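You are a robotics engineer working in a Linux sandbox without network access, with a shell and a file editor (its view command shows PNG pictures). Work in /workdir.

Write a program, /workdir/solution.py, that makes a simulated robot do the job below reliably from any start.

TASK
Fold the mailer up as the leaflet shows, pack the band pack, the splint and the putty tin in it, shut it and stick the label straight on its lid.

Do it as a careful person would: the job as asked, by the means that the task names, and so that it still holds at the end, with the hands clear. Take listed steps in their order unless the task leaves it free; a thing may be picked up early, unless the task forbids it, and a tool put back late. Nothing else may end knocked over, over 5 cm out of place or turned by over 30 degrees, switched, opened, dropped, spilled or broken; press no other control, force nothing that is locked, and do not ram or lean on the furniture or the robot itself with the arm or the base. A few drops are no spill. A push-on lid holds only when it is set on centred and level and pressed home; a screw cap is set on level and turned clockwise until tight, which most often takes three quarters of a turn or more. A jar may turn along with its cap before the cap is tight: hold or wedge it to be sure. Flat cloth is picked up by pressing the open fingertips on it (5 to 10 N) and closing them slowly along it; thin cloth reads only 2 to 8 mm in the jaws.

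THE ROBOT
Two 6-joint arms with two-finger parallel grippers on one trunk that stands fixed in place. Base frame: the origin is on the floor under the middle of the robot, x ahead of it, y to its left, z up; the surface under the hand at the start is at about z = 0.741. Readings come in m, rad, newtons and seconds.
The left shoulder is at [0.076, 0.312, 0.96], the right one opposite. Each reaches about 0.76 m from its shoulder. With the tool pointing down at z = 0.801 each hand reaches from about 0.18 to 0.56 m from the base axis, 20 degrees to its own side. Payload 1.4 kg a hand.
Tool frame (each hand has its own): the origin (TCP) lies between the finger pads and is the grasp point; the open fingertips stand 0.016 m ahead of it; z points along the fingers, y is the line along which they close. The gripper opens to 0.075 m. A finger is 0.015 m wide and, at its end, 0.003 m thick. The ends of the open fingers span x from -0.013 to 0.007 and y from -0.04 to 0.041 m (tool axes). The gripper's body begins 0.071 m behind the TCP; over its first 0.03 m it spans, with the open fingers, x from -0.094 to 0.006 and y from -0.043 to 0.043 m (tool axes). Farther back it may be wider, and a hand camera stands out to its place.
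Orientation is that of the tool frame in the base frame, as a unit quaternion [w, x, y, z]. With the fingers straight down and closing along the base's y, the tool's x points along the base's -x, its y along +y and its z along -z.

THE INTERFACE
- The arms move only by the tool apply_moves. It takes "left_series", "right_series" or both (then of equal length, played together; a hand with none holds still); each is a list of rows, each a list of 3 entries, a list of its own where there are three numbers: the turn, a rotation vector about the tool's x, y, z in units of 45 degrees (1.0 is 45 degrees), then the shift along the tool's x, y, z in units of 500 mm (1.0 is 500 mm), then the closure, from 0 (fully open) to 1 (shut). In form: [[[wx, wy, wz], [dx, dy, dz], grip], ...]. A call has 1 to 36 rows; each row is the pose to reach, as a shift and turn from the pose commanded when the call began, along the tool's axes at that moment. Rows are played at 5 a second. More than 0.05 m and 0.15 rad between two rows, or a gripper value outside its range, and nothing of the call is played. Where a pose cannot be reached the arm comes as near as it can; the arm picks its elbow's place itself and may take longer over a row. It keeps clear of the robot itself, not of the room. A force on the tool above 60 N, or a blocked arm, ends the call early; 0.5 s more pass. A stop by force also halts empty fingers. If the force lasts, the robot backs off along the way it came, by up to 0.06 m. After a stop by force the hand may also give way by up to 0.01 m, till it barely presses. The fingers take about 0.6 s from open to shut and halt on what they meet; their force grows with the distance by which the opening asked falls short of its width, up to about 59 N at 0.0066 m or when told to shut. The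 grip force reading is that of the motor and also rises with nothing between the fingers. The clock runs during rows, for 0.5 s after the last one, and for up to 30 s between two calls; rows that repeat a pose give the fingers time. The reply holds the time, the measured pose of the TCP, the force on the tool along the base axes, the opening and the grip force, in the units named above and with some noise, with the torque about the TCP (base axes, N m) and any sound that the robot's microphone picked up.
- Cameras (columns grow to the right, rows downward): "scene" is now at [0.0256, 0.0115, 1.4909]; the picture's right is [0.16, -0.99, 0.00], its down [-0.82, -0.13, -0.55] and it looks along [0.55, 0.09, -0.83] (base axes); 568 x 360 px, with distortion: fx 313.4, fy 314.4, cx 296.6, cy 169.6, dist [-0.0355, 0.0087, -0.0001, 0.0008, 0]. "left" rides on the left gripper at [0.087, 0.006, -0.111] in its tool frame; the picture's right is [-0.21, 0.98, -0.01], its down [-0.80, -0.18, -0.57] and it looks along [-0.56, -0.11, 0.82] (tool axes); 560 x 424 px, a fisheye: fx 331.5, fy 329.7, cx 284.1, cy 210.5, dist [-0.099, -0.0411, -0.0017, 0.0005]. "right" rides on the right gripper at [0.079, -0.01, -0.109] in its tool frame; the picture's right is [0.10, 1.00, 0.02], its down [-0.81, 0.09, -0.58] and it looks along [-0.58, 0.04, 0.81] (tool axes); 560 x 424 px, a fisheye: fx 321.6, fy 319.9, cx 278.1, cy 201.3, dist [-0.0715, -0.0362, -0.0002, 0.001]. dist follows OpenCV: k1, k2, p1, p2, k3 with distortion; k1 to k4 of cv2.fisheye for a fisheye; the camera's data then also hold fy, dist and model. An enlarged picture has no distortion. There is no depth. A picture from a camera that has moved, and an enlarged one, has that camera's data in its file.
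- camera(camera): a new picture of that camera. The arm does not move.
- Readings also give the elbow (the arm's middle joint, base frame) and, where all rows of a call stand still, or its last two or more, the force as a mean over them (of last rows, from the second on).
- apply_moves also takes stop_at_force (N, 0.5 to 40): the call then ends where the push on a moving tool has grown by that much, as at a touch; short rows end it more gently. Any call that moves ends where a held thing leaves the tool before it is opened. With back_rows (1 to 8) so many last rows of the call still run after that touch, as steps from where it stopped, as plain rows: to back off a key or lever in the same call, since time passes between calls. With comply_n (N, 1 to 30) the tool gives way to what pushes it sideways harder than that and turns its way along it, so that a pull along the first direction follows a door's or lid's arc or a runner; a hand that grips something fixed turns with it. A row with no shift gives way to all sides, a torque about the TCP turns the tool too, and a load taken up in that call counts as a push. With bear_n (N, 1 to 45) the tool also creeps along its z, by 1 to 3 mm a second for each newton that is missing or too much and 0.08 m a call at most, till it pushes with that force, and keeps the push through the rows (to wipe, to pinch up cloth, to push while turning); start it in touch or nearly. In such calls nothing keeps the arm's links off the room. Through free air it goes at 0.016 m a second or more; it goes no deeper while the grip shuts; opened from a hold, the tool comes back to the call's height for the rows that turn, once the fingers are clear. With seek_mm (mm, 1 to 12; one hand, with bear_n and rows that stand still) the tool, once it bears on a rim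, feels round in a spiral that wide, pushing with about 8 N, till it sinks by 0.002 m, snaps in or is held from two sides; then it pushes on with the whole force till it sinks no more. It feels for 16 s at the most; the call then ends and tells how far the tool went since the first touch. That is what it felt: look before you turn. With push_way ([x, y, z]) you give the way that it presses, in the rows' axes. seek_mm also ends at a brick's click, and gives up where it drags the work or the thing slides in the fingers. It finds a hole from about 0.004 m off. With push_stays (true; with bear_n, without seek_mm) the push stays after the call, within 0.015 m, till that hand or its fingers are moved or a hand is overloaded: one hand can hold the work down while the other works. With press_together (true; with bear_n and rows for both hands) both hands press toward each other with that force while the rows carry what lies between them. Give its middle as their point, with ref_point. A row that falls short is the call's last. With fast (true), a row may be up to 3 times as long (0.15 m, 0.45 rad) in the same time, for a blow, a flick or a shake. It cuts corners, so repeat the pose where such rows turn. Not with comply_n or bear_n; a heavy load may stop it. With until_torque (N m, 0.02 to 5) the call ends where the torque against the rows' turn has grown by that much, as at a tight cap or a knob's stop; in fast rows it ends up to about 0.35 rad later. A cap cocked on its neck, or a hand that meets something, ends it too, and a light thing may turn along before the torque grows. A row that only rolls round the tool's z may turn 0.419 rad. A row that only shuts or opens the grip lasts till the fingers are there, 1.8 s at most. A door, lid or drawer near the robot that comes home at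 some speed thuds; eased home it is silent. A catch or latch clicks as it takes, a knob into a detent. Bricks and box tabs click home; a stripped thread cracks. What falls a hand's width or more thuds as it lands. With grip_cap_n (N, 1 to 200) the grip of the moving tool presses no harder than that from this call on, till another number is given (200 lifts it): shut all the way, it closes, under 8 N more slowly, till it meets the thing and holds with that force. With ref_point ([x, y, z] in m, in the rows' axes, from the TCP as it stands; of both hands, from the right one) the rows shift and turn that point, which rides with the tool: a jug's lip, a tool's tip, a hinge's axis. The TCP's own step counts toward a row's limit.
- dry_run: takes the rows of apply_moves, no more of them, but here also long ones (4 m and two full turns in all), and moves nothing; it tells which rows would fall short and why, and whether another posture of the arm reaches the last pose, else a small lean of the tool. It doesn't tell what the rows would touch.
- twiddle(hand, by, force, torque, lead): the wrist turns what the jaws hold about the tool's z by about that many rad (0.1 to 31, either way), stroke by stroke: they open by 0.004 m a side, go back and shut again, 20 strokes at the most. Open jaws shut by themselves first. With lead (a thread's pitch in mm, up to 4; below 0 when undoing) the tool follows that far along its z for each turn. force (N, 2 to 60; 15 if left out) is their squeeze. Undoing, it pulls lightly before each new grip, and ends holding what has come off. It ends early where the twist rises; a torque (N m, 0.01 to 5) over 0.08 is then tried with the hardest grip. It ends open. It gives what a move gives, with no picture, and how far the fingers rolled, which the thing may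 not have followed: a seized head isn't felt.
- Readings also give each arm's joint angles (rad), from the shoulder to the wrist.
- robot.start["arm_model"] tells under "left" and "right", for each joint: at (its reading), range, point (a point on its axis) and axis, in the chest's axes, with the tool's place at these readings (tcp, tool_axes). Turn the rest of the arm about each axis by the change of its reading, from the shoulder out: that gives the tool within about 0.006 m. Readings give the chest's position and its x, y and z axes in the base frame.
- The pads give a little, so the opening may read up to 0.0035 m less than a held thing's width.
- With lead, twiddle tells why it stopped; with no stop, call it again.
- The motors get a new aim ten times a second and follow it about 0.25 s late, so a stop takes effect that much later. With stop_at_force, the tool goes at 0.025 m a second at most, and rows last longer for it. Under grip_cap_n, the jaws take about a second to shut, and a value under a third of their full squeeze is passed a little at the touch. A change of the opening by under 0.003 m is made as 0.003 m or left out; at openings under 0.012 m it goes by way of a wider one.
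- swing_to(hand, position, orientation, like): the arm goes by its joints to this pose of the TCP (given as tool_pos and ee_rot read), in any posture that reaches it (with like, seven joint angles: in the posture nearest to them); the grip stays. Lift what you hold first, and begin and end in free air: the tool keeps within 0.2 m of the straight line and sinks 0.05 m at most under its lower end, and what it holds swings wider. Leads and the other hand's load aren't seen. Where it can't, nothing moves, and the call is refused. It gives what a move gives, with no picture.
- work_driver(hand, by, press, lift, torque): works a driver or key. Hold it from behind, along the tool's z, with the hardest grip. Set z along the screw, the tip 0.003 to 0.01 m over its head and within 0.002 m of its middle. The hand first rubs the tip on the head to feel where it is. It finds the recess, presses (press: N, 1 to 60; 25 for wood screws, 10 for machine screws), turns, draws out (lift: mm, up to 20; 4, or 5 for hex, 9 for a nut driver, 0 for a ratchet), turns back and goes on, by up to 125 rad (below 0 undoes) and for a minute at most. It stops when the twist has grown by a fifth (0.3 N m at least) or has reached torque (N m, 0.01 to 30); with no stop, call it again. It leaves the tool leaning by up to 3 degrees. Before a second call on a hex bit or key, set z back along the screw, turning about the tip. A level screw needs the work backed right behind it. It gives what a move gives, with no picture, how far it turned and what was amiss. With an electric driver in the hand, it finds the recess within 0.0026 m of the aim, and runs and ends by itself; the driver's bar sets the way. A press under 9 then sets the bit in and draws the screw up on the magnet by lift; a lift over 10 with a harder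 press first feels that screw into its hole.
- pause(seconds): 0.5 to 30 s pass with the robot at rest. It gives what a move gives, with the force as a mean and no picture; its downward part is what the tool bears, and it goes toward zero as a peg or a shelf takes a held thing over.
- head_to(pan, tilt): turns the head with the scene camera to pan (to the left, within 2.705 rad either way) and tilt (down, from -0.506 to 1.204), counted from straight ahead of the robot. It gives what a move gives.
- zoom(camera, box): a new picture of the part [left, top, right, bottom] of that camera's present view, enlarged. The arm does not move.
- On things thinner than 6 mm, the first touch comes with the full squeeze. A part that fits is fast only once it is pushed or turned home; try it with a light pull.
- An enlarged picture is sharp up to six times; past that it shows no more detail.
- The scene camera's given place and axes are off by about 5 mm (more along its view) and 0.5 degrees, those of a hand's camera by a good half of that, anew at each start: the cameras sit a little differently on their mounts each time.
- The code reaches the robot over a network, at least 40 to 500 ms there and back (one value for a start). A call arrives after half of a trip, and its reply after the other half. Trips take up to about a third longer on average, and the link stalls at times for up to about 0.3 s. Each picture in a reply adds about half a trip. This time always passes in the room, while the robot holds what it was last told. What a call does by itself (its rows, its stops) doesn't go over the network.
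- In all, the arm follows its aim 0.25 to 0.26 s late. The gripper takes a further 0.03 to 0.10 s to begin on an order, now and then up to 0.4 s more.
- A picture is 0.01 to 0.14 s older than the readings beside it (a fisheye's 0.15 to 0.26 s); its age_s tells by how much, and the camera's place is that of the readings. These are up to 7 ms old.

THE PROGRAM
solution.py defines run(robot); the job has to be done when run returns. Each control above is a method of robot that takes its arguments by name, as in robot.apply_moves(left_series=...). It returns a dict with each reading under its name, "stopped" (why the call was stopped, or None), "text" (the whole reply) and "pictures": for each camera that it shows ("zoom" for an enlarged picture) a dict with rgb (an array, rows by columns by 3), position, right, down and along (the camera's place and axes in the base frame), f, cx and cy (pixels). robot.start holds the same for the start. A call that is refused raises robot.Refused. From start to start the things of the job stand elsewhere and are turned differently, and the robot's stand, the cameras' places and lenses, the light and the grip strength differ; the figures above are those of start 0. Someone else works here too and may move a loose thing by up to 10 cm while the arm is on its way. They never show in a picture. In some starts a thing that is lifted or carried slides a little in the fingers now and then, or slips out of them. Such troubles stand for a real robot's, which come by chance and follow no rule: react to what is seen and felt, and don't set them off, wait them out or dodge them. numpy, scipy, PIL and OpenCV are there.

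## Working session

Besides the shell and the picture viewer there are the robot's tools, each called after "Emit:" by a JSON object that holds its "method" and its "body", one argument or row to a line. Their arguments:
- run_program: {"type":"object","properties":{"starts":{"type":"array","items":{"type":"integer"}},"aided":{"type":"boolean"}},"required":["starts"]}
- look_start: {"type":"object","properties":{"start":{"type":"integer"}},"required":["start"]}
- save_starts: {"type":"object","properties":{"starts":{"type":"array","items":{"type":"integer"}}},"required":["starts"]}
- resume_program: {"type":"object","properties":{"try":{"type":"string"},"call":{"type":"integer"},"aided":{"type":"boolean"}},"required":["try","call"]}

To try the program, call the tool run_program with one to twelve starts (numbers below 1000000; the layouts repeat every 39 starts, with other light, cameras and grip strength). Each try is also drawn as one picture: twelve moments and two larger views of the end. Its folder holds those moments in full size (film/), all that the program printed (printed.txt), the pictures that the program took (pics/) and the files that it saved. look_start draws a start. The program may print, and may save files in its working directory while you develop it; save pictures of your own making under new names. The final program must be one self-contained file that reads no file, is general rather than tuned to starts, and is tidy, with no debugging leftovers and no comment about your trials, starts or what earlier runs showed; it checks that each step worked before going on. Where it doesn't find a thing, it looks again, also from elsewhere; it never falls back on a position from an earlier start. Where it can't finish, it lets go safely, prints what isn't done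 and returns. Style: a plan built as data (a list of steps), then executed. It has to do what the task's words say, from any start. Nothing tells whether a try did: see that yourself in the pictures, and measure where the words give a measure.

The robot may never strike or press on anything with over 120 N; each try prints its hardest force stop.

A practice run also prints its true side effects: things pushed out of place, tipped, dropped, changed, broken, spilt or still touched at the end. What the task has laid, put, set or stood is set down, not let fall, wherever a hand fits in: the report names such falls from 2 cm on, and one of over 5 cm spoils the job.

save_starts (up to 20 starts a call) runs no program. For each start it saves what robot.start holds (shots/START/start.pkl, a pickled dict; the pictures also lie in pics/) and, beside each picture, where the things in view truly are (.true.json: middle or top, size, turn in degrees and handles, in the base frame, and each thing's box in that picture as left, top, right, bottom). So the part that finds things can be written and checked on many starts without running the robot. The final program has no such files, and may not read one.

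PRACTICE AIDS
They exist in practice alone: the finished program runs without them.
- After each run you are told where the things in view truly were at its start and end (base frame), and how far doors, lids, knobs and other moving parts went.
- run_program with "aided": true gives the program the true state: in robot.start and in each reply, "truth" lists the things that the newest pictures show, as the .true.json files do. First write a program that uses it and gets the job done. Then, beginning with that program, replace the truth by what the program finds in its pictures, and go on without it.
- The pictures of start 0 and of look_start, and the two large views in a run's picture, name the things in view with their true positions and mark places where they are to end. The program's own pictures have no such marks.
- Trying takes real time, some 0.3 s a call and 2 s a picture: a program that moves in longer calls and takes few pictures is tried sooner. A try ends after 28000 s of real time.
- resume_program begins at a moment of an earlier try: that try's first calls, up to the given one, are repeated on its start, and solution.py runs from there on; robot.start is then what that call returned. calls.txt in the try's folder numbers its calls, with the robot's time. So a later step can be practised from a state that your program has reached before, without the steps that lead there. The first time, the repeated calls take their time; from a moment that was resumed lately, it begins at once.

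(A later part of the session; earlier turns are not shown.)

```bash
cd /workdir && cat b.sh f.sh l.sh && wc -l src/*.py exp/dev.py && cat src/core.py src/blank.py
```

```text
cd /workdir; cat src/core.py src/blank.py src/motion.py src/work.py src/slide.py src/fold.py src/pack.py src/shut.py src/label.py exp/stored.py exp/dev.py exp/$1.py > solution.py; python3 -m py_compile solution.py
cd /workdir; sh b.sh $1 && N=9000 python3 tools/fake.py ${2:-12} 2>&1 | grep -E "why|plan|Trouble|Error|cpu|, in " | cut -c1-330
cd /workdir; d=$(ls -d runs/* | tail -1); cut -c1-${W:-220} $d/log.txt | tail -n ${N:-200}; python3 tools/mont.py tmp/m.jpg ${1:-3} ${2:-1} $(ls $d/pics/*zoom.png | tail -n ${3:-12}) 2>/dev/null
   71 src/blank.py
  254 src/core.py
  293 src/fold.py
   58 src/label.py
  396 src/motion.py
   79 src/pack.py
   97 src/shut.py
   20 src/slide.py
  207 src/work.py
  149 exp/dev.py
 1624 total
import contextlib
import math
import re
from dataclasses import dataclass, field, replace

import cv2
import numpy as np
from scipy.optimize import least_squares
from scipy.sparse.csgraph import dijkstra
from scipy.spatial.transform import Rotation

MM = 0.001
DEG = math.pi / 180
EX, EY, EZ = np.eye(3)
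HANDS = ("left", "right")
OTHER = {"left": "right", "right": "left"}
SIDE = {"left": -1, "right": 1}


class Trouble(Exception):
    """Something that did not work."""


# ---------------------------------------------------------------- geometry
# Poses are 4 x 4 matrices. Most functions also take stacks of them.

def unit(v):
    v = np.asarray(v, float)
    return v / (np.linalg.norm(v, axis=-1, keepdims=True) + 1e-12)


def rot(vector):
    return Rotation.from_rotvec(np.array(vector, float)).as_matrix()


def rotvec(matrix):
    return Rotation.from_matrix(np.array(matrix)).as_rotvec()


def pose(turn=None, place=(0, 0, 0)):
    turn, place = np.eye(3) if turn is None else turn, np.asarray(place, float)
    T = np.zeros(np.broadcast_shapes(turn.shape[:-2], place.shape[:-1]) + (4, 4))
    T[..., :3, :3], T[..., :3, 3], T[..., 3, 3] = turn, place, 1
    return T


def level(x, y, z, yaw):
    return pose(rot(EZ * yaw), (x, y, z))


def yaw_of(T):
    return math.atan2(T[1, 0], T[0, 0])


def inverse(T):
    back = np.swapaxes(T[..., :3, :3], -1, -2)
    return pose(back, -(back @ T[..., :3, 3:])[..., 0])


def apply(T, points):
    """Points taken through a pose; a stack of poses gives a stack of point sets."""
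    points = np.asarray(points, float)
    shift = T[..., None, :3, 3] if T.ndim > 2 and points.ndim > 1 else T[..., :3, 3]
    return points @ np.swapaxes(T[..., :3, :3], -1, -2) + shift


def axes(z, x):
    """The turn whose z axis is z and whose x axis is as near x as it can be."""
    z = unit(z)
    x = unit(np.asarray(x, float) - z * np.dot(x, z))
    return np.column_stack([x, np.cross(z, x), z])


def about(point, vector):
    """A turn by a rotation vector about a line through a point."""
    R = rot(vector)
    return pose(R, point - R @ np.asarray(point, float))


def blend(A, B, share):
    share = np.asarray(share, float)[..., None]
    turn = rotvec(A[:3, :3].T @ B[:3, :3])
    return pose(A[:3, :3] @ rot(turn * share), A[:3, 3] + (B[:3, 3] - A[:3, 3]) * share)


def gap(A, B):
    """Distance and angle between poses."""
    cosine = (np.sum(A[..., :3, :3] * B[..., :3, :3], axis=(-1, -2)) - 1) / 2
    return np.linalg.norm(A[..., :3, 3] - B[..., :3, 3], axis=-1), np.arccos(np.clip(cosine, -1, 1))


def wrap(angle, period=2 * math.pi):
    return (angle + period / 2) % period - period / 2


def along_outline(corners, step):
    """Points on a closed outline, and the outline's direction at each."""
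    points, ways = [], []
    for a, b in zip(corners, np.roll(corners, -1, 0)):
        count = max(1, round(np.linalg.norm(b - a) / step))
        points.append(a + np.outer((np.arange(count) + 0.5) / count, b - a))
        ways.append(np.tile(unit(b - a), (count, 1)))
    return np.vstack(points), np.vstack(ways)


# ---------------------------------------------------------------- arms
# Joint vectors: base yaw, shoulder, elbow, wrist pitch, wrist yaw, roll, with the same signs for both arms.

ARM_BASE = {"left": np.array([0.06, 0.3, 0.96]), "right": np.array([0.06, -0.3, 0.96])}
LINKS = np.array([[0.02, 0, 0], [0, 0, 0.264], [0.245, 0, 0.06], [0.074, 0, 0], [0, 0, 0], [0.1663, 0, -0.044]])
JOINT_AXES = np.array([EZ, EY, EY, EY, -EZ, EX])
JOINT_SKEWS = np.array([np.cross(np.eye(3), axis) for axis in JOINT_AXES])
FLANGE = np.array([[0.0, 0, 1], [0, 1, 0], [-1, 0, 0]])
JOINT_LOW = np.array([-2.5, -1.535, -1.535, -1.535, -1.535, -2.059])
JOINT_HIGH = np.array([2.5, 2.059, 1.483, 1.535, 1.535, 2.059])
JOINT_STIFFNESS = np.array([80.0, 80, 80, 10, 10, 10])
JOINT_LAG = np.array([0.003, 0.007, 0.005, 0.005, 0.006, 0.004])
TIP = (-1 * MM, 0, 16 * MM)
PALM = (7 * MM, 0, -62 * MM)


def reading_from_joints(hand, q):
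    s = SIDE[hand]
    return [float(v) for v in (s * q[0], q[1], 0, q[2] + math.pi / 2, q[3], s * q[4] + math.pi / 2, s * q[5])]


def forward(hand, q):
    """The tool's pose, and a point on each joint's axis with that axis."""
    q = np.asarray(q, float)
    R, p = np.broadcast_to(np.eye(3), q.shape[:-1] + (3, 3)), np.broadcast_to(ARM_BASE[hand], q.shape[:-1] + (3,))
    points, lines = [], []
    for j, skew in enumerate(JOINT_SKEWS):
        points.append(p)
        lines.append(R @ JOINT_AXES[j])
        angle = q[..., j, None, None]
        R = R @ (np.eye(3) + np.sin(angle) * skew + (1 - np.cos(angle)) * (skew @ skew))
        p = p + R @ LINKS[j]
    return pose(R @ FLANGE, p), np.stack(points, -2), np.stack(lines, -2)


def joint_room(q):
    return np.minimum(q - JOINT_LOW, JOINT_HIGH - q).min(-1)


def solve_arm(hand, T):
    """Joints for a tool pose, elbow up, and their least distance from a limit (below 0: out of reach)."""
    F = T[..., :3, :3] @ FLANGE.T
    x, y, z = np.moveaxis(T[..., :3, 3] - F @ LINKS[5] - ARM_BASE[hand], -1, 0)
    yaw = np.arctan2(y, x)
    c, s = np.cos(yaw)[..., None], np.sin(yaw)[..., None]
    ahead, across = c * F[..., 0, :] + s * F[..., 1, :], c * F[..., 1, :] - s * F[..., 0, :]
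    side = -np.arcsin(np.clip(across[..., 0], -1, 1))
    pitch = np.arctan2(-F[..., 2, 0], ahead[..., 0])
    roll = np.arctan2(-across[..., 2], across[..., 1])
    r = np.hypot(x, y) - LINKS[0, 0] - LINKS[3, 0] * np.cos(pitch)
    h = z + LINKS[3, 0] * np.sin(pitch)
    upper, fore, span = LINKS[1, 2], math.hypot(LINKS[2, 0], LINKS[2, 2]), np.hypot(r, h)
    bend = np.arccos(np.clip((span ** 2 - upper ** 2 - fore ** 2) / (2 * upper * fore), -1, 1))
    shoulder = np.arctan2(r, h) - np.arctan2(fore * np.sin(bend), upper + fore * np.cos(bend))
    elbow = bend - math.atan2(LINKS[2, 0], LINKS[2, 2])
    q = np.stack([yaw, shoulder, elbow, wrap(pitch - shoulder - elbow), side, roll], -1)
    return q, np.minimum(joint_room(q), 8 * (upper + fore - 0.005 - span))


def pushing(hand, T, force, at=TIP):
    """The pose to ask of the soft joints so that a point of the tool, stopped at T, pushes with this force."""
    q = solve_arm(hand, T)[0]
    _, points, lines = forward(hand, q)
    levers = np.cross(lines, apply(T, at)[..., None, :] - points)
    return forward(hand, q + (levers @ np.asarray(force, float)[..., None])[..., 0] / JOINT_STIFFNESS)[0]


def gravity_torques(hand, q):
    T, points, lines = forward(hand, q)
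    middles = np.concatenate([(points[..., 1:4, :] + points[..., 2:5, :]) / 2, points[..., 4:5, :],
                              apply(T, [-0.044, 0, -0.095])[..., None, :]], -2)
    weights = -9.81 * np.triu(np.tile([1.24, 0.85, 0.46, 0.35, 0.6], (6, 1)), -1)
    moments = weights @ middles - weights.sum(1)[:, None] * points
    return lines[..., 0] * moments[..., 1] - lines[..., 1] * moments[..., 0]


# ---------------------------------------------------------------- cameras

class View:
    """A picture with its camera's lens and place."""

    def __init__(self, data):
        self.rgb = np.asarray(data["rgb"])
        u, _, vt = np.linalg.svd(np.column_stack([data["right"], data["down"], data["along"]]))
        self.given = pose(u @ vt, data["position"])
        self.pose = self.given
        self.focal = np.array([data["f"], data.get("fy", data["f"])], float)
        self.centre = np.array([data["cx"], data["cy"]], float)
        self.model = data.get("model")
        self.dist = np.asarray(data.get("dist", np.zeros(5)), float)
        self.size = np.array(self.rgb.shape[1::-1])

    def project(self, points, place=None):
        T = self.pose if place is None else place
        c = (np.asarray(points, float) - T[:3, 3]) @ T[:3, :3]
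        k = self.dist
        if self.model == "fisheye":
            r = np.hypot(c[..., 0], c[..., 1]) + 1e-12
            t = np.minimum(np.arctan2(r, c[..., 2]), 1.25)
            t2 = t * t
            xy = c[..., :2] * (t * (1 + t2 * (k[0] + t2 * (k[1] + t2 * (k[2] + t2 * k[3])))) / r)[..., None]
        else:
            xy = c[..., :2] / np.maximum(c[..., 2:], 1e-3)
            if self.model:
                x, y = xy[..., 0], xy[..., 1]
                r2 = np.minimum(x * x + y * y, 3.0)
                g = 1 + r2 * (k[0] + r2 * (k[1] + r2 * k[4]))
                xy = np.stack([x * g + 2 * k[2] * x * y + k[3] * (r2 + 2 * x * x),
                               y * g + 2 * k[3] * x * y + k[2] * (r2 + 2 * y * y)], -1)
        return xy * self.focal + self.centre

    def rays(self, pixels):
        xy = (np.asarray(pixels, float) - self.centre) / self.focal
        k = self.dist
        if self.model == "fisheye":
            d = np.linalg.norm(xy, axis=-1, keepdims=True) + 1e-12
            t = np.linspace(0, 1.2, 240)
            t = np.interp(d, t * (1 + k[0] * t ** 2 + k[1] * t ** 4 + k[2] * t ** 6 + k[3] * t ** 8), t)
            c = np.concatenate([xy / d * np.sin(t), np.cos(t)], -1)
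        else:
            if self.model:
                xy = cv2.undistortPoints(xy.reshape(-1, 1, 2), np.eye(3), k).reshape(xy.shape)
            c = np.concatenate([xy, np.ones_like(xy[..., :1])], -1)
            c /= np.linalg.norm(c, axis=-1, keepdims=True)
        return c @ self.pose[:3, :3].T

    def on_plane(self, pixels, height):
        d, o = self.rays(pixels), self.pose[:3, 3]
        return o + d * ((height - o[2]) / np.minimum(d[..., 2:], -1e-3))

    def inside(self, pixels, border=2):
        return np.all((pixels >= border) & (pixels <= self.size - 1 - border), axis=-1)


def sample(image, pixels):
    """Values of an image at a grid of fractional pixels."""
    pixels = np.asarray(pixels, np.float32)
    return cv2.remap(image, pixels[..., 0], pixels[..., 1], cv2.INTER_LINEAR, borderMode=cv2.BORDER_REPLICATE)


def read_pose(reply, hand):
    w, x, y, z = reply[hand + "_ee_rot"]
    return pose(Rotation.from_quat([x, y, z, w]).as_matrix(), reply[hand + "_tool_pos"])


def quaternion(T):
    x, y, z, w = Rotation.from_matrix(T[:3, :3]).as_quat()
    return [float(w), float(x), float(y), float(z)]


# ---------------------------------------------------------------- the mailer
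# Its frame: origin under the middle of its floor, x to its right, y toward its lid, z up.

CARD = 3 * MM


def _both_sides(half):
    return half + [(-x, y) for x, y in reversed(half) if x]


def _panels():
    """name: (parent, point on the crease, axis that folds it up, outline), for the flat blank in mm."""
    ear = [(100, 65), (153.5, 65), (157, 68.5), (157, 106), (132.5, 119.5), (100, 122)]
    panels = {
        "floor": (None, (0, 0), (1, 0), _both_sides([(103.2, -61.5), (103.2, 61.5)])),
        "front": ("floor", (0, -61.5), (-1, 0),
                  _both_sides([(0, -114), (7.5, -117), (10.5, -124.5), (100, -124.5), (100, -61.5)])),
        "back": ("floor", (0, 61.5), (1, 0), _both_sides([(100, 61.5), (100, 124.5)])),
        "lid": ("back", (0, 124.5), (1, 0), _both_sides([(92.2, 124.5), (92.2, 244)])),
        "tuck": ("lid", (0, 244), (1, 0),
                 _both_sides([(87.3, 244), (87.3, 278), (84.5, 289), (76.5, 297), (65.5, 300)])),
    }
    side = {
        "front ear": ("front", 100, [(x, -y) for x, y in reversed(ear)]),
        "back ear": ("back", 100, ear),
        "outer": ("floor", 103.2, [(103.2, -61.5), (166.4, -62.3), (166.4, 62.3), (103.2, 61.5)]),
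        "top": ("outer", 166.4, [(166.4, -58), (173.1, -58), (173.1, 58), (166.4, 58)]),
        "inner": ("top", 173.1, [(173.1, -58), (233.7, -55.5), (233.7, 55.5), (173.1, 58)]),
        "wing": ("lid", 92.2, [(92.2, 126.5), (99, 127), (110, 131.5), (128, 148), (145.7, 176.5),
                               (145.7, 217.5), (92.2, 236.5)]),
    }
    for hand, s in (("left", -1), ("right", 1)):
        for name, (parent, crease, outline) in side.items():
            panels[f"{hand} {name}"] = (f"{hand} {parent}" if parent in side else parent, (s * crease, 0),
                                        (0, -s), [(s * x, y) for x, y in outline[::s]])
    return {name: (parent, np.array([*point, 1.5]) * MM, np.array([*axis, 0.0]),
                   np.array([(x, y, 1.5) for x, y in outline]) * MM)
            for name, (parent, point, axis, outline) in panels.items()}


PANELS = _panels()


def folded(angles):
    """For each panel, the motion that takes it from the flat blank to where these creases (degrees) put it."""
    places = {None: np.eye(4)}
    for name, (parent, point, axis, _) in PANELS.items():
        angle = angles.get(name, 0.0)
        places[name] = places[parent] @ about(point, axis * angle * DEG) if angle else places[parent]
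    return places



def _cover(outline):
    """Points spread over a panel."""
    low, high = outline.min(0), outline.max(0)
    grid = [(x, y, low[2]) for x in np.arange(low[0] + 0.012, high[0], 0.016)
            for y in np.arange(low[1] + 0.012, high[1], 0.016)
            if cv2.pointPolygonTest(outline[:, :2].astype(np.float32), (x, y), True) > 0.005]
    return np.vstack([outline, along_outline(outline, 0.01)[0], np.reshape(grid, (-1, 3))])


PANEL_POINTS = {name: _cover(panel[3]) for name, panel in PANELS.items()}


def raised_points(angles, without=()):
    """Points of the panels that stand off the table."""
    places = folded(angles)
    points = np.vstack([apply(places[name], PANEL_POINTS[name]) for name in PANELS if name not in without])
    return points[points[:, 2] > 5 * MM]
```

```bash
cd /workdir && cat src/motion.py
```

```text
# ---------------------------------------------------------------- keeping clear

FULL_OPENING = 75 * MM


def arm_balls(hand, q):
    """Balls that cover an arm from its upper arm to its wrist: centres and radii."""
    _, points, lines = forward(hand, q)
    shoulder, elbow, knuckle, wrist = (points[..., j, :] for j in (1, 2, 3, 4))
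    crook = elbow + 0.055 * unit(np.cross(knuckle - elbow, lines[..., 2, :]))
    centres = [wrist - 0.01 * lines[..., 4, :], wrist - 0.07 * lines[..., 4, :], knuckle]
    centres += [knuckle + (crook - knuckle) * s for s in (0.25, 0.5, 0.75, 1)] + [elbow, (shoulder + 2 * elbow) / 3]
    return np.stack(centres, -2), np.array([44, 46, 54, 40, 40, 45, 50, 58, 52]) * MM


def gripper_balls(T, closure):
    half = (1 - closure) * FULL_OPENING / 2 / MM
    balls = [(-44, 0, -115, 40), (86, 0, -122, 20), (50, 0, -122, 12), (15, 0, -122, 12)]
    for s in (-1, 1):
        balls += [(x, s * max(20, half + 10), -70, 33) for x in (-15, -72)]
        balls += [(-20, s * half, -32, 28), (-3, s * half, 2, 14)]
    balls = np.array(balls) * MM
    return apply(T, balls[:, :3]), balls[:, 3]


def whole_arm(hand, T, closure):
    """Balls for an arm and its gripper at one or more poses, in one list."""
    T = np.reshape(T, (-1, 4, 4))
    (a, ra), (b, rb) = arm_balls(hand, solve_arm(hand, T)[0]), gripper_balls(T, closure)
    return np.concatenate([a, b], 1).reshape(-1, 3), np.tile(np.concatenate([ra, rb]), len(T))


def from_gripper(x, y, z, closure):
    """Roughly how far points in the tool's frame are from the gripper, all in mm."""
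    half = (1 - closure) * FULL_OPENING / 2 / MM
    out, ahead, wide = np.abs(y) - half, z - 16, np.abs(x + 44) - 51
    finger = np.maximum.reduce([-out, out - 27, 0.94 * (out - 2.5) + 0.35 * ahead, wide, ahead, -66 - z,
                                0.79 * ahead - 0.61 * (x + 7)])
    plate = np.maximum.reduce([wide, np.abs(y) - 43, np.abs(z + 76) - 14])
    motor = np.maximum(np.sqrt((x + 47) ** 2 + y ** 2) - 34, np.abs(z + 120) - 35)
    camera = np.sqrt((x - np.clip(x, -20, 86)) ** 2 + y ** 2 + (z + 122) ** 2) - np.clip(x / 4, 8, 20)
    return np.minimum.reduce([finger, plate, motor, camera]), np.sqrt(x ** 2 + out ** 2 + ahead ** 2)


def nearest(centres, radii, points, reach=0.0):
    """For each set of balls, its least distance from points (or from balls with the radii in reach)."""
    flat, points = centres.reshape(-1, 3).astype(np.float32), points.astype(np.float32)
    squares = (flat ** 2).sum(1)[:, None] - 2 * flat @ points.T + (points ** 2).sum(1)
    least = (np.sqrt(np.maximum(squares, 0)) - np.float32(reach)).min(1)
    return (least.reshape(centres.shape[:2]) - radii).min(1)


class Room:
    """What one arm has to keep clear of: the table, points of things, the other arm and the robot's trunk."""

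    def __init__(self, hand, table, points, other):
        self.hand, self.table, self.points, self.other = hand, table, points, other

    def from_robot(self, T, closure):
        (arm, arm_radii), (tool, tool_radii) = arm_balls(self.hand, solve_arm(self.hand, T)[0]), gripper_balls(T, closure)
        gaps = nearest(np.concatenate([arm, tool], 1), np.concatenate([arm_radii, tool_radii]), *self.other)
        for centre, limit in ((apply(T, [-0.044, 0, -0.085]), 0.232), (arm[:, 0], 0.188), (apply(T, [0.086, 0, -0.122]), 0.17)):
            gaps = np.minimum(gaps, np.maximum(centre[:, 0] - limit, centre[:, 2] - 0.79 - limit))
        return gaps

    def clearance(self, T, closure, touching=False):
        """The least gap at each pose. A touching tool is forgiven what is close to its fingertips."""
        arm, arm_radii = arm_balls(self.hand, solve_arm(self.hand, T)[0])
        half = (1 - closure) * FULL_OPENING / 2 / MM
        corners = [(x, s * y, z) for x in (7, -95) for s in (-1, 1) for y, z in ((half + 27, -50), (43, -66))]
        corners += [(104, 0, -118), (90, 0, -104)] + ([] if touching else [(0, -half, 17), (0, half, 17)])
        gaps = np.minimum(apply(T, np.array(corners) * MM)[..., 2].min(1), (arm[..., 2] - arm_radii).min(1))
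        gaps -= self.table + CARD
        gaps = np.minimum(gaps, self.from_robot(T, closure))
        left = np.flatnonzero(gaps > -0.02) if len(self.points) else []
        for first in range(0, len(left), 100):
            some = left[first:first + 100]
            back = inverse(T[some]).astype(np.float32) / np.float32(MM)
            x, y, z = np.moveaxis(back[:, :3, :3] @ self.points.T.astype(np.float32) + back[:, :3, 3:], 1, 0)
            away, from_tips = from_gripper(x, y, z, closure)
            if touching:
                away += np.maximum(0, 16 - 0.3 * from_tips)
            gaps[some] = np.minimum.reduce([gaps[some], away.min(1) * MM,
                                            nearest(arm[some, :6], arm_radii[:6], self.points)])
        return gaps

    def route(self, start, goal, closure, random):
        """Joint vectors of a free way between two poses."""
        ends = np.array([start, goal])
        end_joints, end_gaps = solve_arm(self.hand, ends)[0], self.clearance(ends, closure)
        weights = np.array([0.4, 0.4, 0.3, 0.2, 0.2, 0.12])

        def free(a, b, margin):
            q = np.linspace(a, b, 3 + int(np.linalg.norm((b - a) * weights) / 0.012))
            off_ends = np.linalg.norm((q[:, None] - end_joints) * weights, axis=2)
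            wanted = np.minimum(margin, (end_gaps - 0.002 + 0.08 * off_ends).min(1))
            return np.all(self.clearance(forward(self.hand, q)[0], closure) >= wanted)

        if free(*end_joints, 0.015):
            return end_joints
        for count, spread, margin in ((60, 0.05, 0.015), (200, 0.09, 0.015), (300, 0.04, 0.008), (400, 0.1, 0.004)):
            shares = np.clip(random.uniform(-0.5, 1.5, (count, 1)), 0, 1)
            T = forward(self.hand, end_joints[0] + shares * (end_joints[1] - end_joints[0]))[0]
            T[:, :3, 3] += (random.normal(0, 0.5, (count, 3)) + random.uniform(0, 2.5, (count, 1)) * EZ
                            - random.uniform(0, 1.5, (count, 1)) * T[:, :3, 2]) * spread
            T[:, :3, :3] = T[:, :3, :3] @ rot(random.normal(0, 2 * spread, (count, 3)))
            q, room = solve_arm(self.hand, T)
            nodes = np.vstack([end_joints, q[(room > 0.05) & (self.clearance(T, closure) > margin)]])
            lengths = np.linalg.norm((nodes[:, None] - nodes) * weights, axis=2) + 0.01
            lengths[0, 1] = lengths[1, 0] = 0
            tried = set()
            for _ in range(150):
                before = dijkstra(lengths, indices=1, return_predecessors=True)[1]
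                if before[0] < 0:
                    break
                way = [0]
                while way[-1] != 1:
                    way.append(before[way[-1]])
                for a, b in zip(way, way[1:]):
                    if (a, b) not in tried and not free(nodes[a], nodes[b], margin):
                        lengths[a, b] = lengths[b, a] = 0
                        for node in {a, b} - {0, 1}:
                            lengths[node] *= 1.15
                            lengths[:, node] *= 1.15
                        break
                    tried.add((a, b))
                else:
                    return nodes[way]
        raise Trouble(f"the {self.hand} hand has no free way")


def _turns():
    """Tool orientations spread over all that point down or sideways."""
    turns = []
    for tilt, count in ((0, 1), (12, 8), (24, 12), (35, 16), (45, 24), (54, 24), (66, 24), (78, 24), (90, 24)):
        for lean in np.arange(count) * 2 * math.pi / count:
            tip_over = rot(tilt * DEG * np.array([math.cos(lean), math.sin(lean), 0]))
            turns += [tip_over @ rot(EZ * heading * DEG) @ axes(-EZ, EX) for heading in range(0, 360, 15)]
    return np.array(turns)


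TURNS = _turns()


@dataclass
class Stop:
    """A station of a stroke: the tool poses that would do there, in the work's frame, and what each costs."""

    poses: np.ndarray
    costs: np.ndarray
    angles: dict = field(default_factory=dict)  # the mailer's creases by then
    force: tuple = (0, 0, 0)  # to push with
    at: tuple = TIP  # the point of the tool that pushes
    without: tuple = ()  # what may be brushed
    closure: float = 1.0
    speed: float = 0.07  # of the way to it
    grasps: np.ndarray = None  # for each pose, the tool's turn on what it holds


def closure_for(opening):
    return 1 - opening * MM / FULL_OPENING


def touch(point, normal=None, like=None, finger=None, turns=TURNS, **more):
    """A stop with the fingertips at a point (mm), lying on a surface with this normal.

    like gives each orientation a cost. Of open fingers, the one that lies toward finger is meant.
    """
    costs = like(turns) if like else np.zeros(len(turns))
    turns, costs = turns[np.isfinite(costs)], costs[np.isfinite(costs)]
    place, thickness = np.asarray(point) * MM - turns @ TIP, 2.5 * MM
    if finger is not None:
        thickness /= 2
        half = (1 - more["closure"]) * FULL_OPENING / 2 + thickness
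        place -= turns[:, :, 1] * (half * np.sign(turns[:, :, 1] @ finger))[:, None]
    if normal is not None:
        place += np.outer(np.abs(normal @ turns) @ [8 * MM, thickness, 0], normal)
    return Stop(pose(turns, place), costs, **more)


def either(stops, dislike=1.0):
    """One stop with the poses of several; the earlier ones are liked better."""
    return replace(stops[0], grasps=None, poses=np.vstack([stop.poses for stop in stops]),
                   costs=np.concatenate([stop.costs + dislike * k for k, stop in enumerate(stops)]))


def near(axis, way, degrees, both_ways=False):
    """A liking for orientations with a tool axis (0, 1, 2) along a way, or either way; none beyond so many degrees."""
    def cost(turns):
        cosine = turns[:, :, axis] @ unit(way)
        off = np.arccos(np.clip(np.abs(cosine) if both_ways else cosine, -1, 1)) / (degrees * DEG)
        return np.where(off < 1, off ** 2, np.inf)
    return cost


def both(*likings):
    return lambda turns: sum(liking(turns) for liking in likings)


def plan_stroke(frame, stops, rooms):
    """A pose for each stop, such that the arm stays in reach, keeps clear and turns little; with their cost."""
    trail, total, last, last_grasps = [], None, None, None
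    for stop, room in zip(stops, rooms):
        T = frame @ stop.poses
        q, reach = solve_arm(room.hand, T)
        cost = stop.costs + 0.1 * q[:, 4] ** 4 + 6 * np.minimum(0, SIDE[room.hand] * T[:, 1, 2]) ** 2
        if np.any(stop.force):
            pushed = pushing(room.hand, T, frame[:3, :3] @ stop.force, stop.at)
            reach = np.minimum(reach, solve_arm(room.hand, pushed)[1])
            cost += (gap(T, pushed)[0] / 0.12) ** 2
        cost += np.where(reach > 0.04, (np.maximum(0, 0.3 - reach) / 0.2) ** 2, np.inf)
        kept = np.flatnonzero(np.isfinite(cost))
        before = np.zeros(len(kept), int)
        if last is not None and len(kept):
            cosine = (T[kept, :3, :3].reshape(-1, 9) @ last.reshape(-1, 9).T - 1) / 2
            ways = np.where(cosine > math.cos(42 * DEG), 8 * (1 - cosine) + total, np.inf)
            if stop.grasps is not None and last_grasps is not None:
                ways += np.abs(stop.grasps[kept, None] - last_grasps) 
            cost[kept] += ways.min(1)
            before, kept = ways.argmin(1)[np.isfinite(cost[kept])], kept[np.isfinite(cost[kept])]
        gaps = room.clearance(T[kept], stop.closure, touching=True) if len(kept) else np.zeros(0)
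        if np.any(stop.force) and len(kept):
            gaps = np.minimum(gaps, room.from_robot(pushed[kept], stop.closure))
        cost = cost[kept] + (np.maximum(0, 0.014 - gaps) / 0.006) ** 2
        best = [k for k in np.argsort(cost)[:500] if gaps[k] > 0]
        if not best:
            lack = "no room" if len(kept) else "no reach"
            raise Trouble(f"the {room.hand} hand has {lack} at stop {len(trail)} of its stroke")
        total, chosen = cost[best], kept[best]
        last, last_grasps = T[chosen, :3, :3], None if stop.grasps is None else stop.grasps[chosen]
        trail.append((T[chosen], before[best]))
    poses, k = [], 0
    for T, before in reversed(trail):
        poses.append(T[k])
        k = before[k]
    return np.array(poses[::-1]), float(total[0])


# ---------------------------------------------------------------- moving

class Arm:
    """One arm: what it was told, what it reads, and how its true pose differs from the read one."""

    # wrist zeros, turn and shift of the base, sag of four joints, play of two, turn and shift of the camera
    USUAL = np.array([0] * 9 + [0.0005, 0.0002, 0.0005, 0.0003, 0.0025, 0.0015] + [0] * 6, float)
    SPREAD = np.array([0.04] * 3 + [0.008] * 3 + [0.007] * 3 + [0.0003, 0.0003, 0.002, 0.001, 0.0015, 0.001]
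                      + [0.005] * 3 + [0.003] * 3)

    def __init__(self, hand, start):
        self.hand = hand
        self.errors = self.USUAL.copy()
        self.update(start)
        self.closure = float(np.clip(1 - self.opening / FULL_OPENING, 0, 1))
        self.told = self.sent = self.read
        self.trend = np.zeros(6)
        self.mount = inverse(self.read) @ View(start["pictures"][hand]).given

    def update(self, reply):
        self.read = read_pose(reply, self.hand)
        self.opening = reply[self.hand + "_opening"]
        self.force = np.array(reply[self.hand + "_contact_force"])

    def send(self, read):
        """The pose to send for a wanted reading: each joint is led by as much as its friction holds it back."""
        before, q = solve_arm(self.hand, np.array([self.told, read]))[0]
        self.trend = np.clip(self.trend + (q - before) / 0.004, -1, 1)
        self.told, self.sent = read, forward(self.hand, q + JOINT_LAG * self.trend)[0]
        return self.sent

    @staticmethod
    def _bend(torques, errors):
        bend = np.zeros_like(torques)
        bend[..., 3:] += errors[:3]
        bend[..., 1:5] += errors[9:13] * torques[..., 1:5]
        bend[..., 3:5] += errors[13:15] * np.tanh(torques[..., 3:5] / 0.1)
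        return bend

    def _base(self, errors):
        return pose(None, errors[6:9]) @ about(ARM_BASE[self.hand], errors[3:6])

    def true_at(self, q, torques, errors):
        return self._base(errors) @ forward(self.hand, q + self._bend(torques, errors))[0]

    def to_true(self, read):
        q = solve_arm(self.hand, read)[0]
        return self.true_at(q, gravity_torques(self.hand, q), self.errors)

    def to_read(self, true):
        q = solve_arm(self.hand, inverse(self._base(self.errors)) @ true)[0]
        q = q - self._bend(gravity_torques(self.hand, q), self.errors)
        return forward(self.hand, np.clip(q, JOINT_LOW + 0.02, JOINT_HIGH - 0.02))[0]

    def camera_mount(self, errors=None):
        errors = self.errors if errors is None else errors
        return self.mount @ pose(rot(errors[15:18]), errors[18:21])

    @property
    def at(self):
        return self.to_true(self.read)

    @property
    def aim(self):
        return self.to_true(self.told)


class Rig:
    """The robot, moved by true poses of its tools."""

    def __init__(self, robot):
        self.robot = robot
        self.arms = {hand: Arm(hand, robot.start) for hand in HANDS}
        self.reply = robot.start
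        self.heard = ""

    def note(self, reply):
        self.reply = reply
        self.heard += reply["text"]
        for arm in self.arms.values():
            arm.update(reply)
        return reply

    def wait(self, seconds=0.5):
        self.note(self.robot.pause(seconds=seconds))

    def come_to_rest(self, hand):
        """After a stop, makes the commanded pose known again: it becomes the one that is read."""
        arm, read = self.arms[hand], self.arms[hand].read
        with contextlib.suppress(self.robot.Refused):
            self.note(self.robot.swing_to(hand=hand, position=read[:3, 3].tolist(), orientation=quaternion(read),
                                          like=reading_from_joints(hand, solve_arm(hand, read)[0])))
        arm.told = arm.sent = read

    def move(self, paths, speed=0.1, **options):
        """Plays paths of equal length together: {hand: [pose or (pose, closure), ...]}."""
        return self.play(self.rows_along({hand: [(self.arms[hand].to_read(goal[0]), goal[1]) if isinstance(goal, tuple)
                                                 else (self.arms[hand].to_read(goal), None) for goal in path]
                                          for hand, path in paths.items()}, speed), **options)

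    def rows_along(self, paths, speed):
        rows = {hand: [] for hand in paths}
        last = {hand: (self.arms[hand].told, self.arms[hand].closure) for hand in paths}
        for goals, pace in zip(zip(*paths.values()), np.broadcast_to(speed, len(next(iter(paths.values()))))):
            goals = {hand: (T, last[hand][1] if closure is None else closure) for hand, (T, closure) in zip(paths, goals)}
            gaps = np.array([gap(last[hand][0], goals[hand][0]) for hand in paths])
            count = max(1, math.ceil(5 * np.max(gaps / [pace, 0.5]) - 0.05))
            shares = np.arange(1, count + 1) / count
            for hand in paths:
                (A, a), (B, b) = last[hand], goals[hand]
                rows[hand] += zip(blend(A, B, shares), a + (b - a) * shares)
            last = goals
        return rows

    def follow(self, hand, joints, closure):
        """Goes through joint vectors as briskly as rows allow."""
        q = np.vstack([np.linspace(a, b, 200) for a, b in zip(joints, joints[1:])])
        T = forward(hand, q)[0]
        shifts, turns = gap(T[:-1], T[1:])
        rows = np.cumsum(np.maximum(shifts / 0.033, turns / 0.105))
        count = max(1, math.ceil(rows[-1]))
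        chosen = np.searchsorted(rows, rows[-1] * np.arange(1, count + 1) / count - 1e-9) + 1
        return self.play({hand: [(read, closure) for read in self.arms[hand].to_read(T[chosen])]})

    def play(self, rows, slips=4, **options):
        """Plays rows of read poses and closures; tells whether all were played to the full.

        Card that only brushes both fingers stops the robot like a lost thing: so many such slips are passed over.
        """
        total = len(next(iter(rows.values())))
        size = math.ceil(total / math.ceil(total / 36))
        for first in range(0, total, size):
            series = {}
            for hand, steps in rows.items():
                arm, steps = self.arms[hand], steps[first:first + size]
                moves = inverse(arm.sent) @ np.array([arm.send(T) for T, _ in steps])
                series[hand + "_series"] = [[(rotvec(T[:3, :3]) / (45 * DEG)).tolist(), (T[:3, 3] / 0.5).tolist(),
                                             float(np.clip(closure, 0, 1))] for T, (_, closure) in zip(moves, steps)]
                arm.closure = steps[-1][1]
            reply = self.note(self.robot.apply_moves(**series, **options))
            if not reply["stopped"] and "out of reach" not in reply["text"]:
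                continue
            wanted = {hand: [(arm.told, arm.closure)] for hand, arm in self.arms.items()}
            slipped = re.search(r"row (\d+).*left the tool", reply["text"])
            for hand in HANDS if slipped else rows:
                if reply["stopped"] or f"{hand} hand out of reach" in reply["text"]:
                    self.come_to_rest(hand)
            if not (slipped and slips):
                return False
            rest = {hand: steps[min(first + int(slipped[1]), total) - 1:] for hand, steps in rows.items()}
            wanted.update({hand: steps[:1] for hand, steps in rest.items()})
            return self.play(self.rows_along(wanted, 0.16), slips - 1) and self.play(rest, slips - 1, **options)
        return True

    def grip(self, hand, closure, **options):
        return self.play({hand: [(self.arms[hand].told, closure)] * 2}, **options)
```

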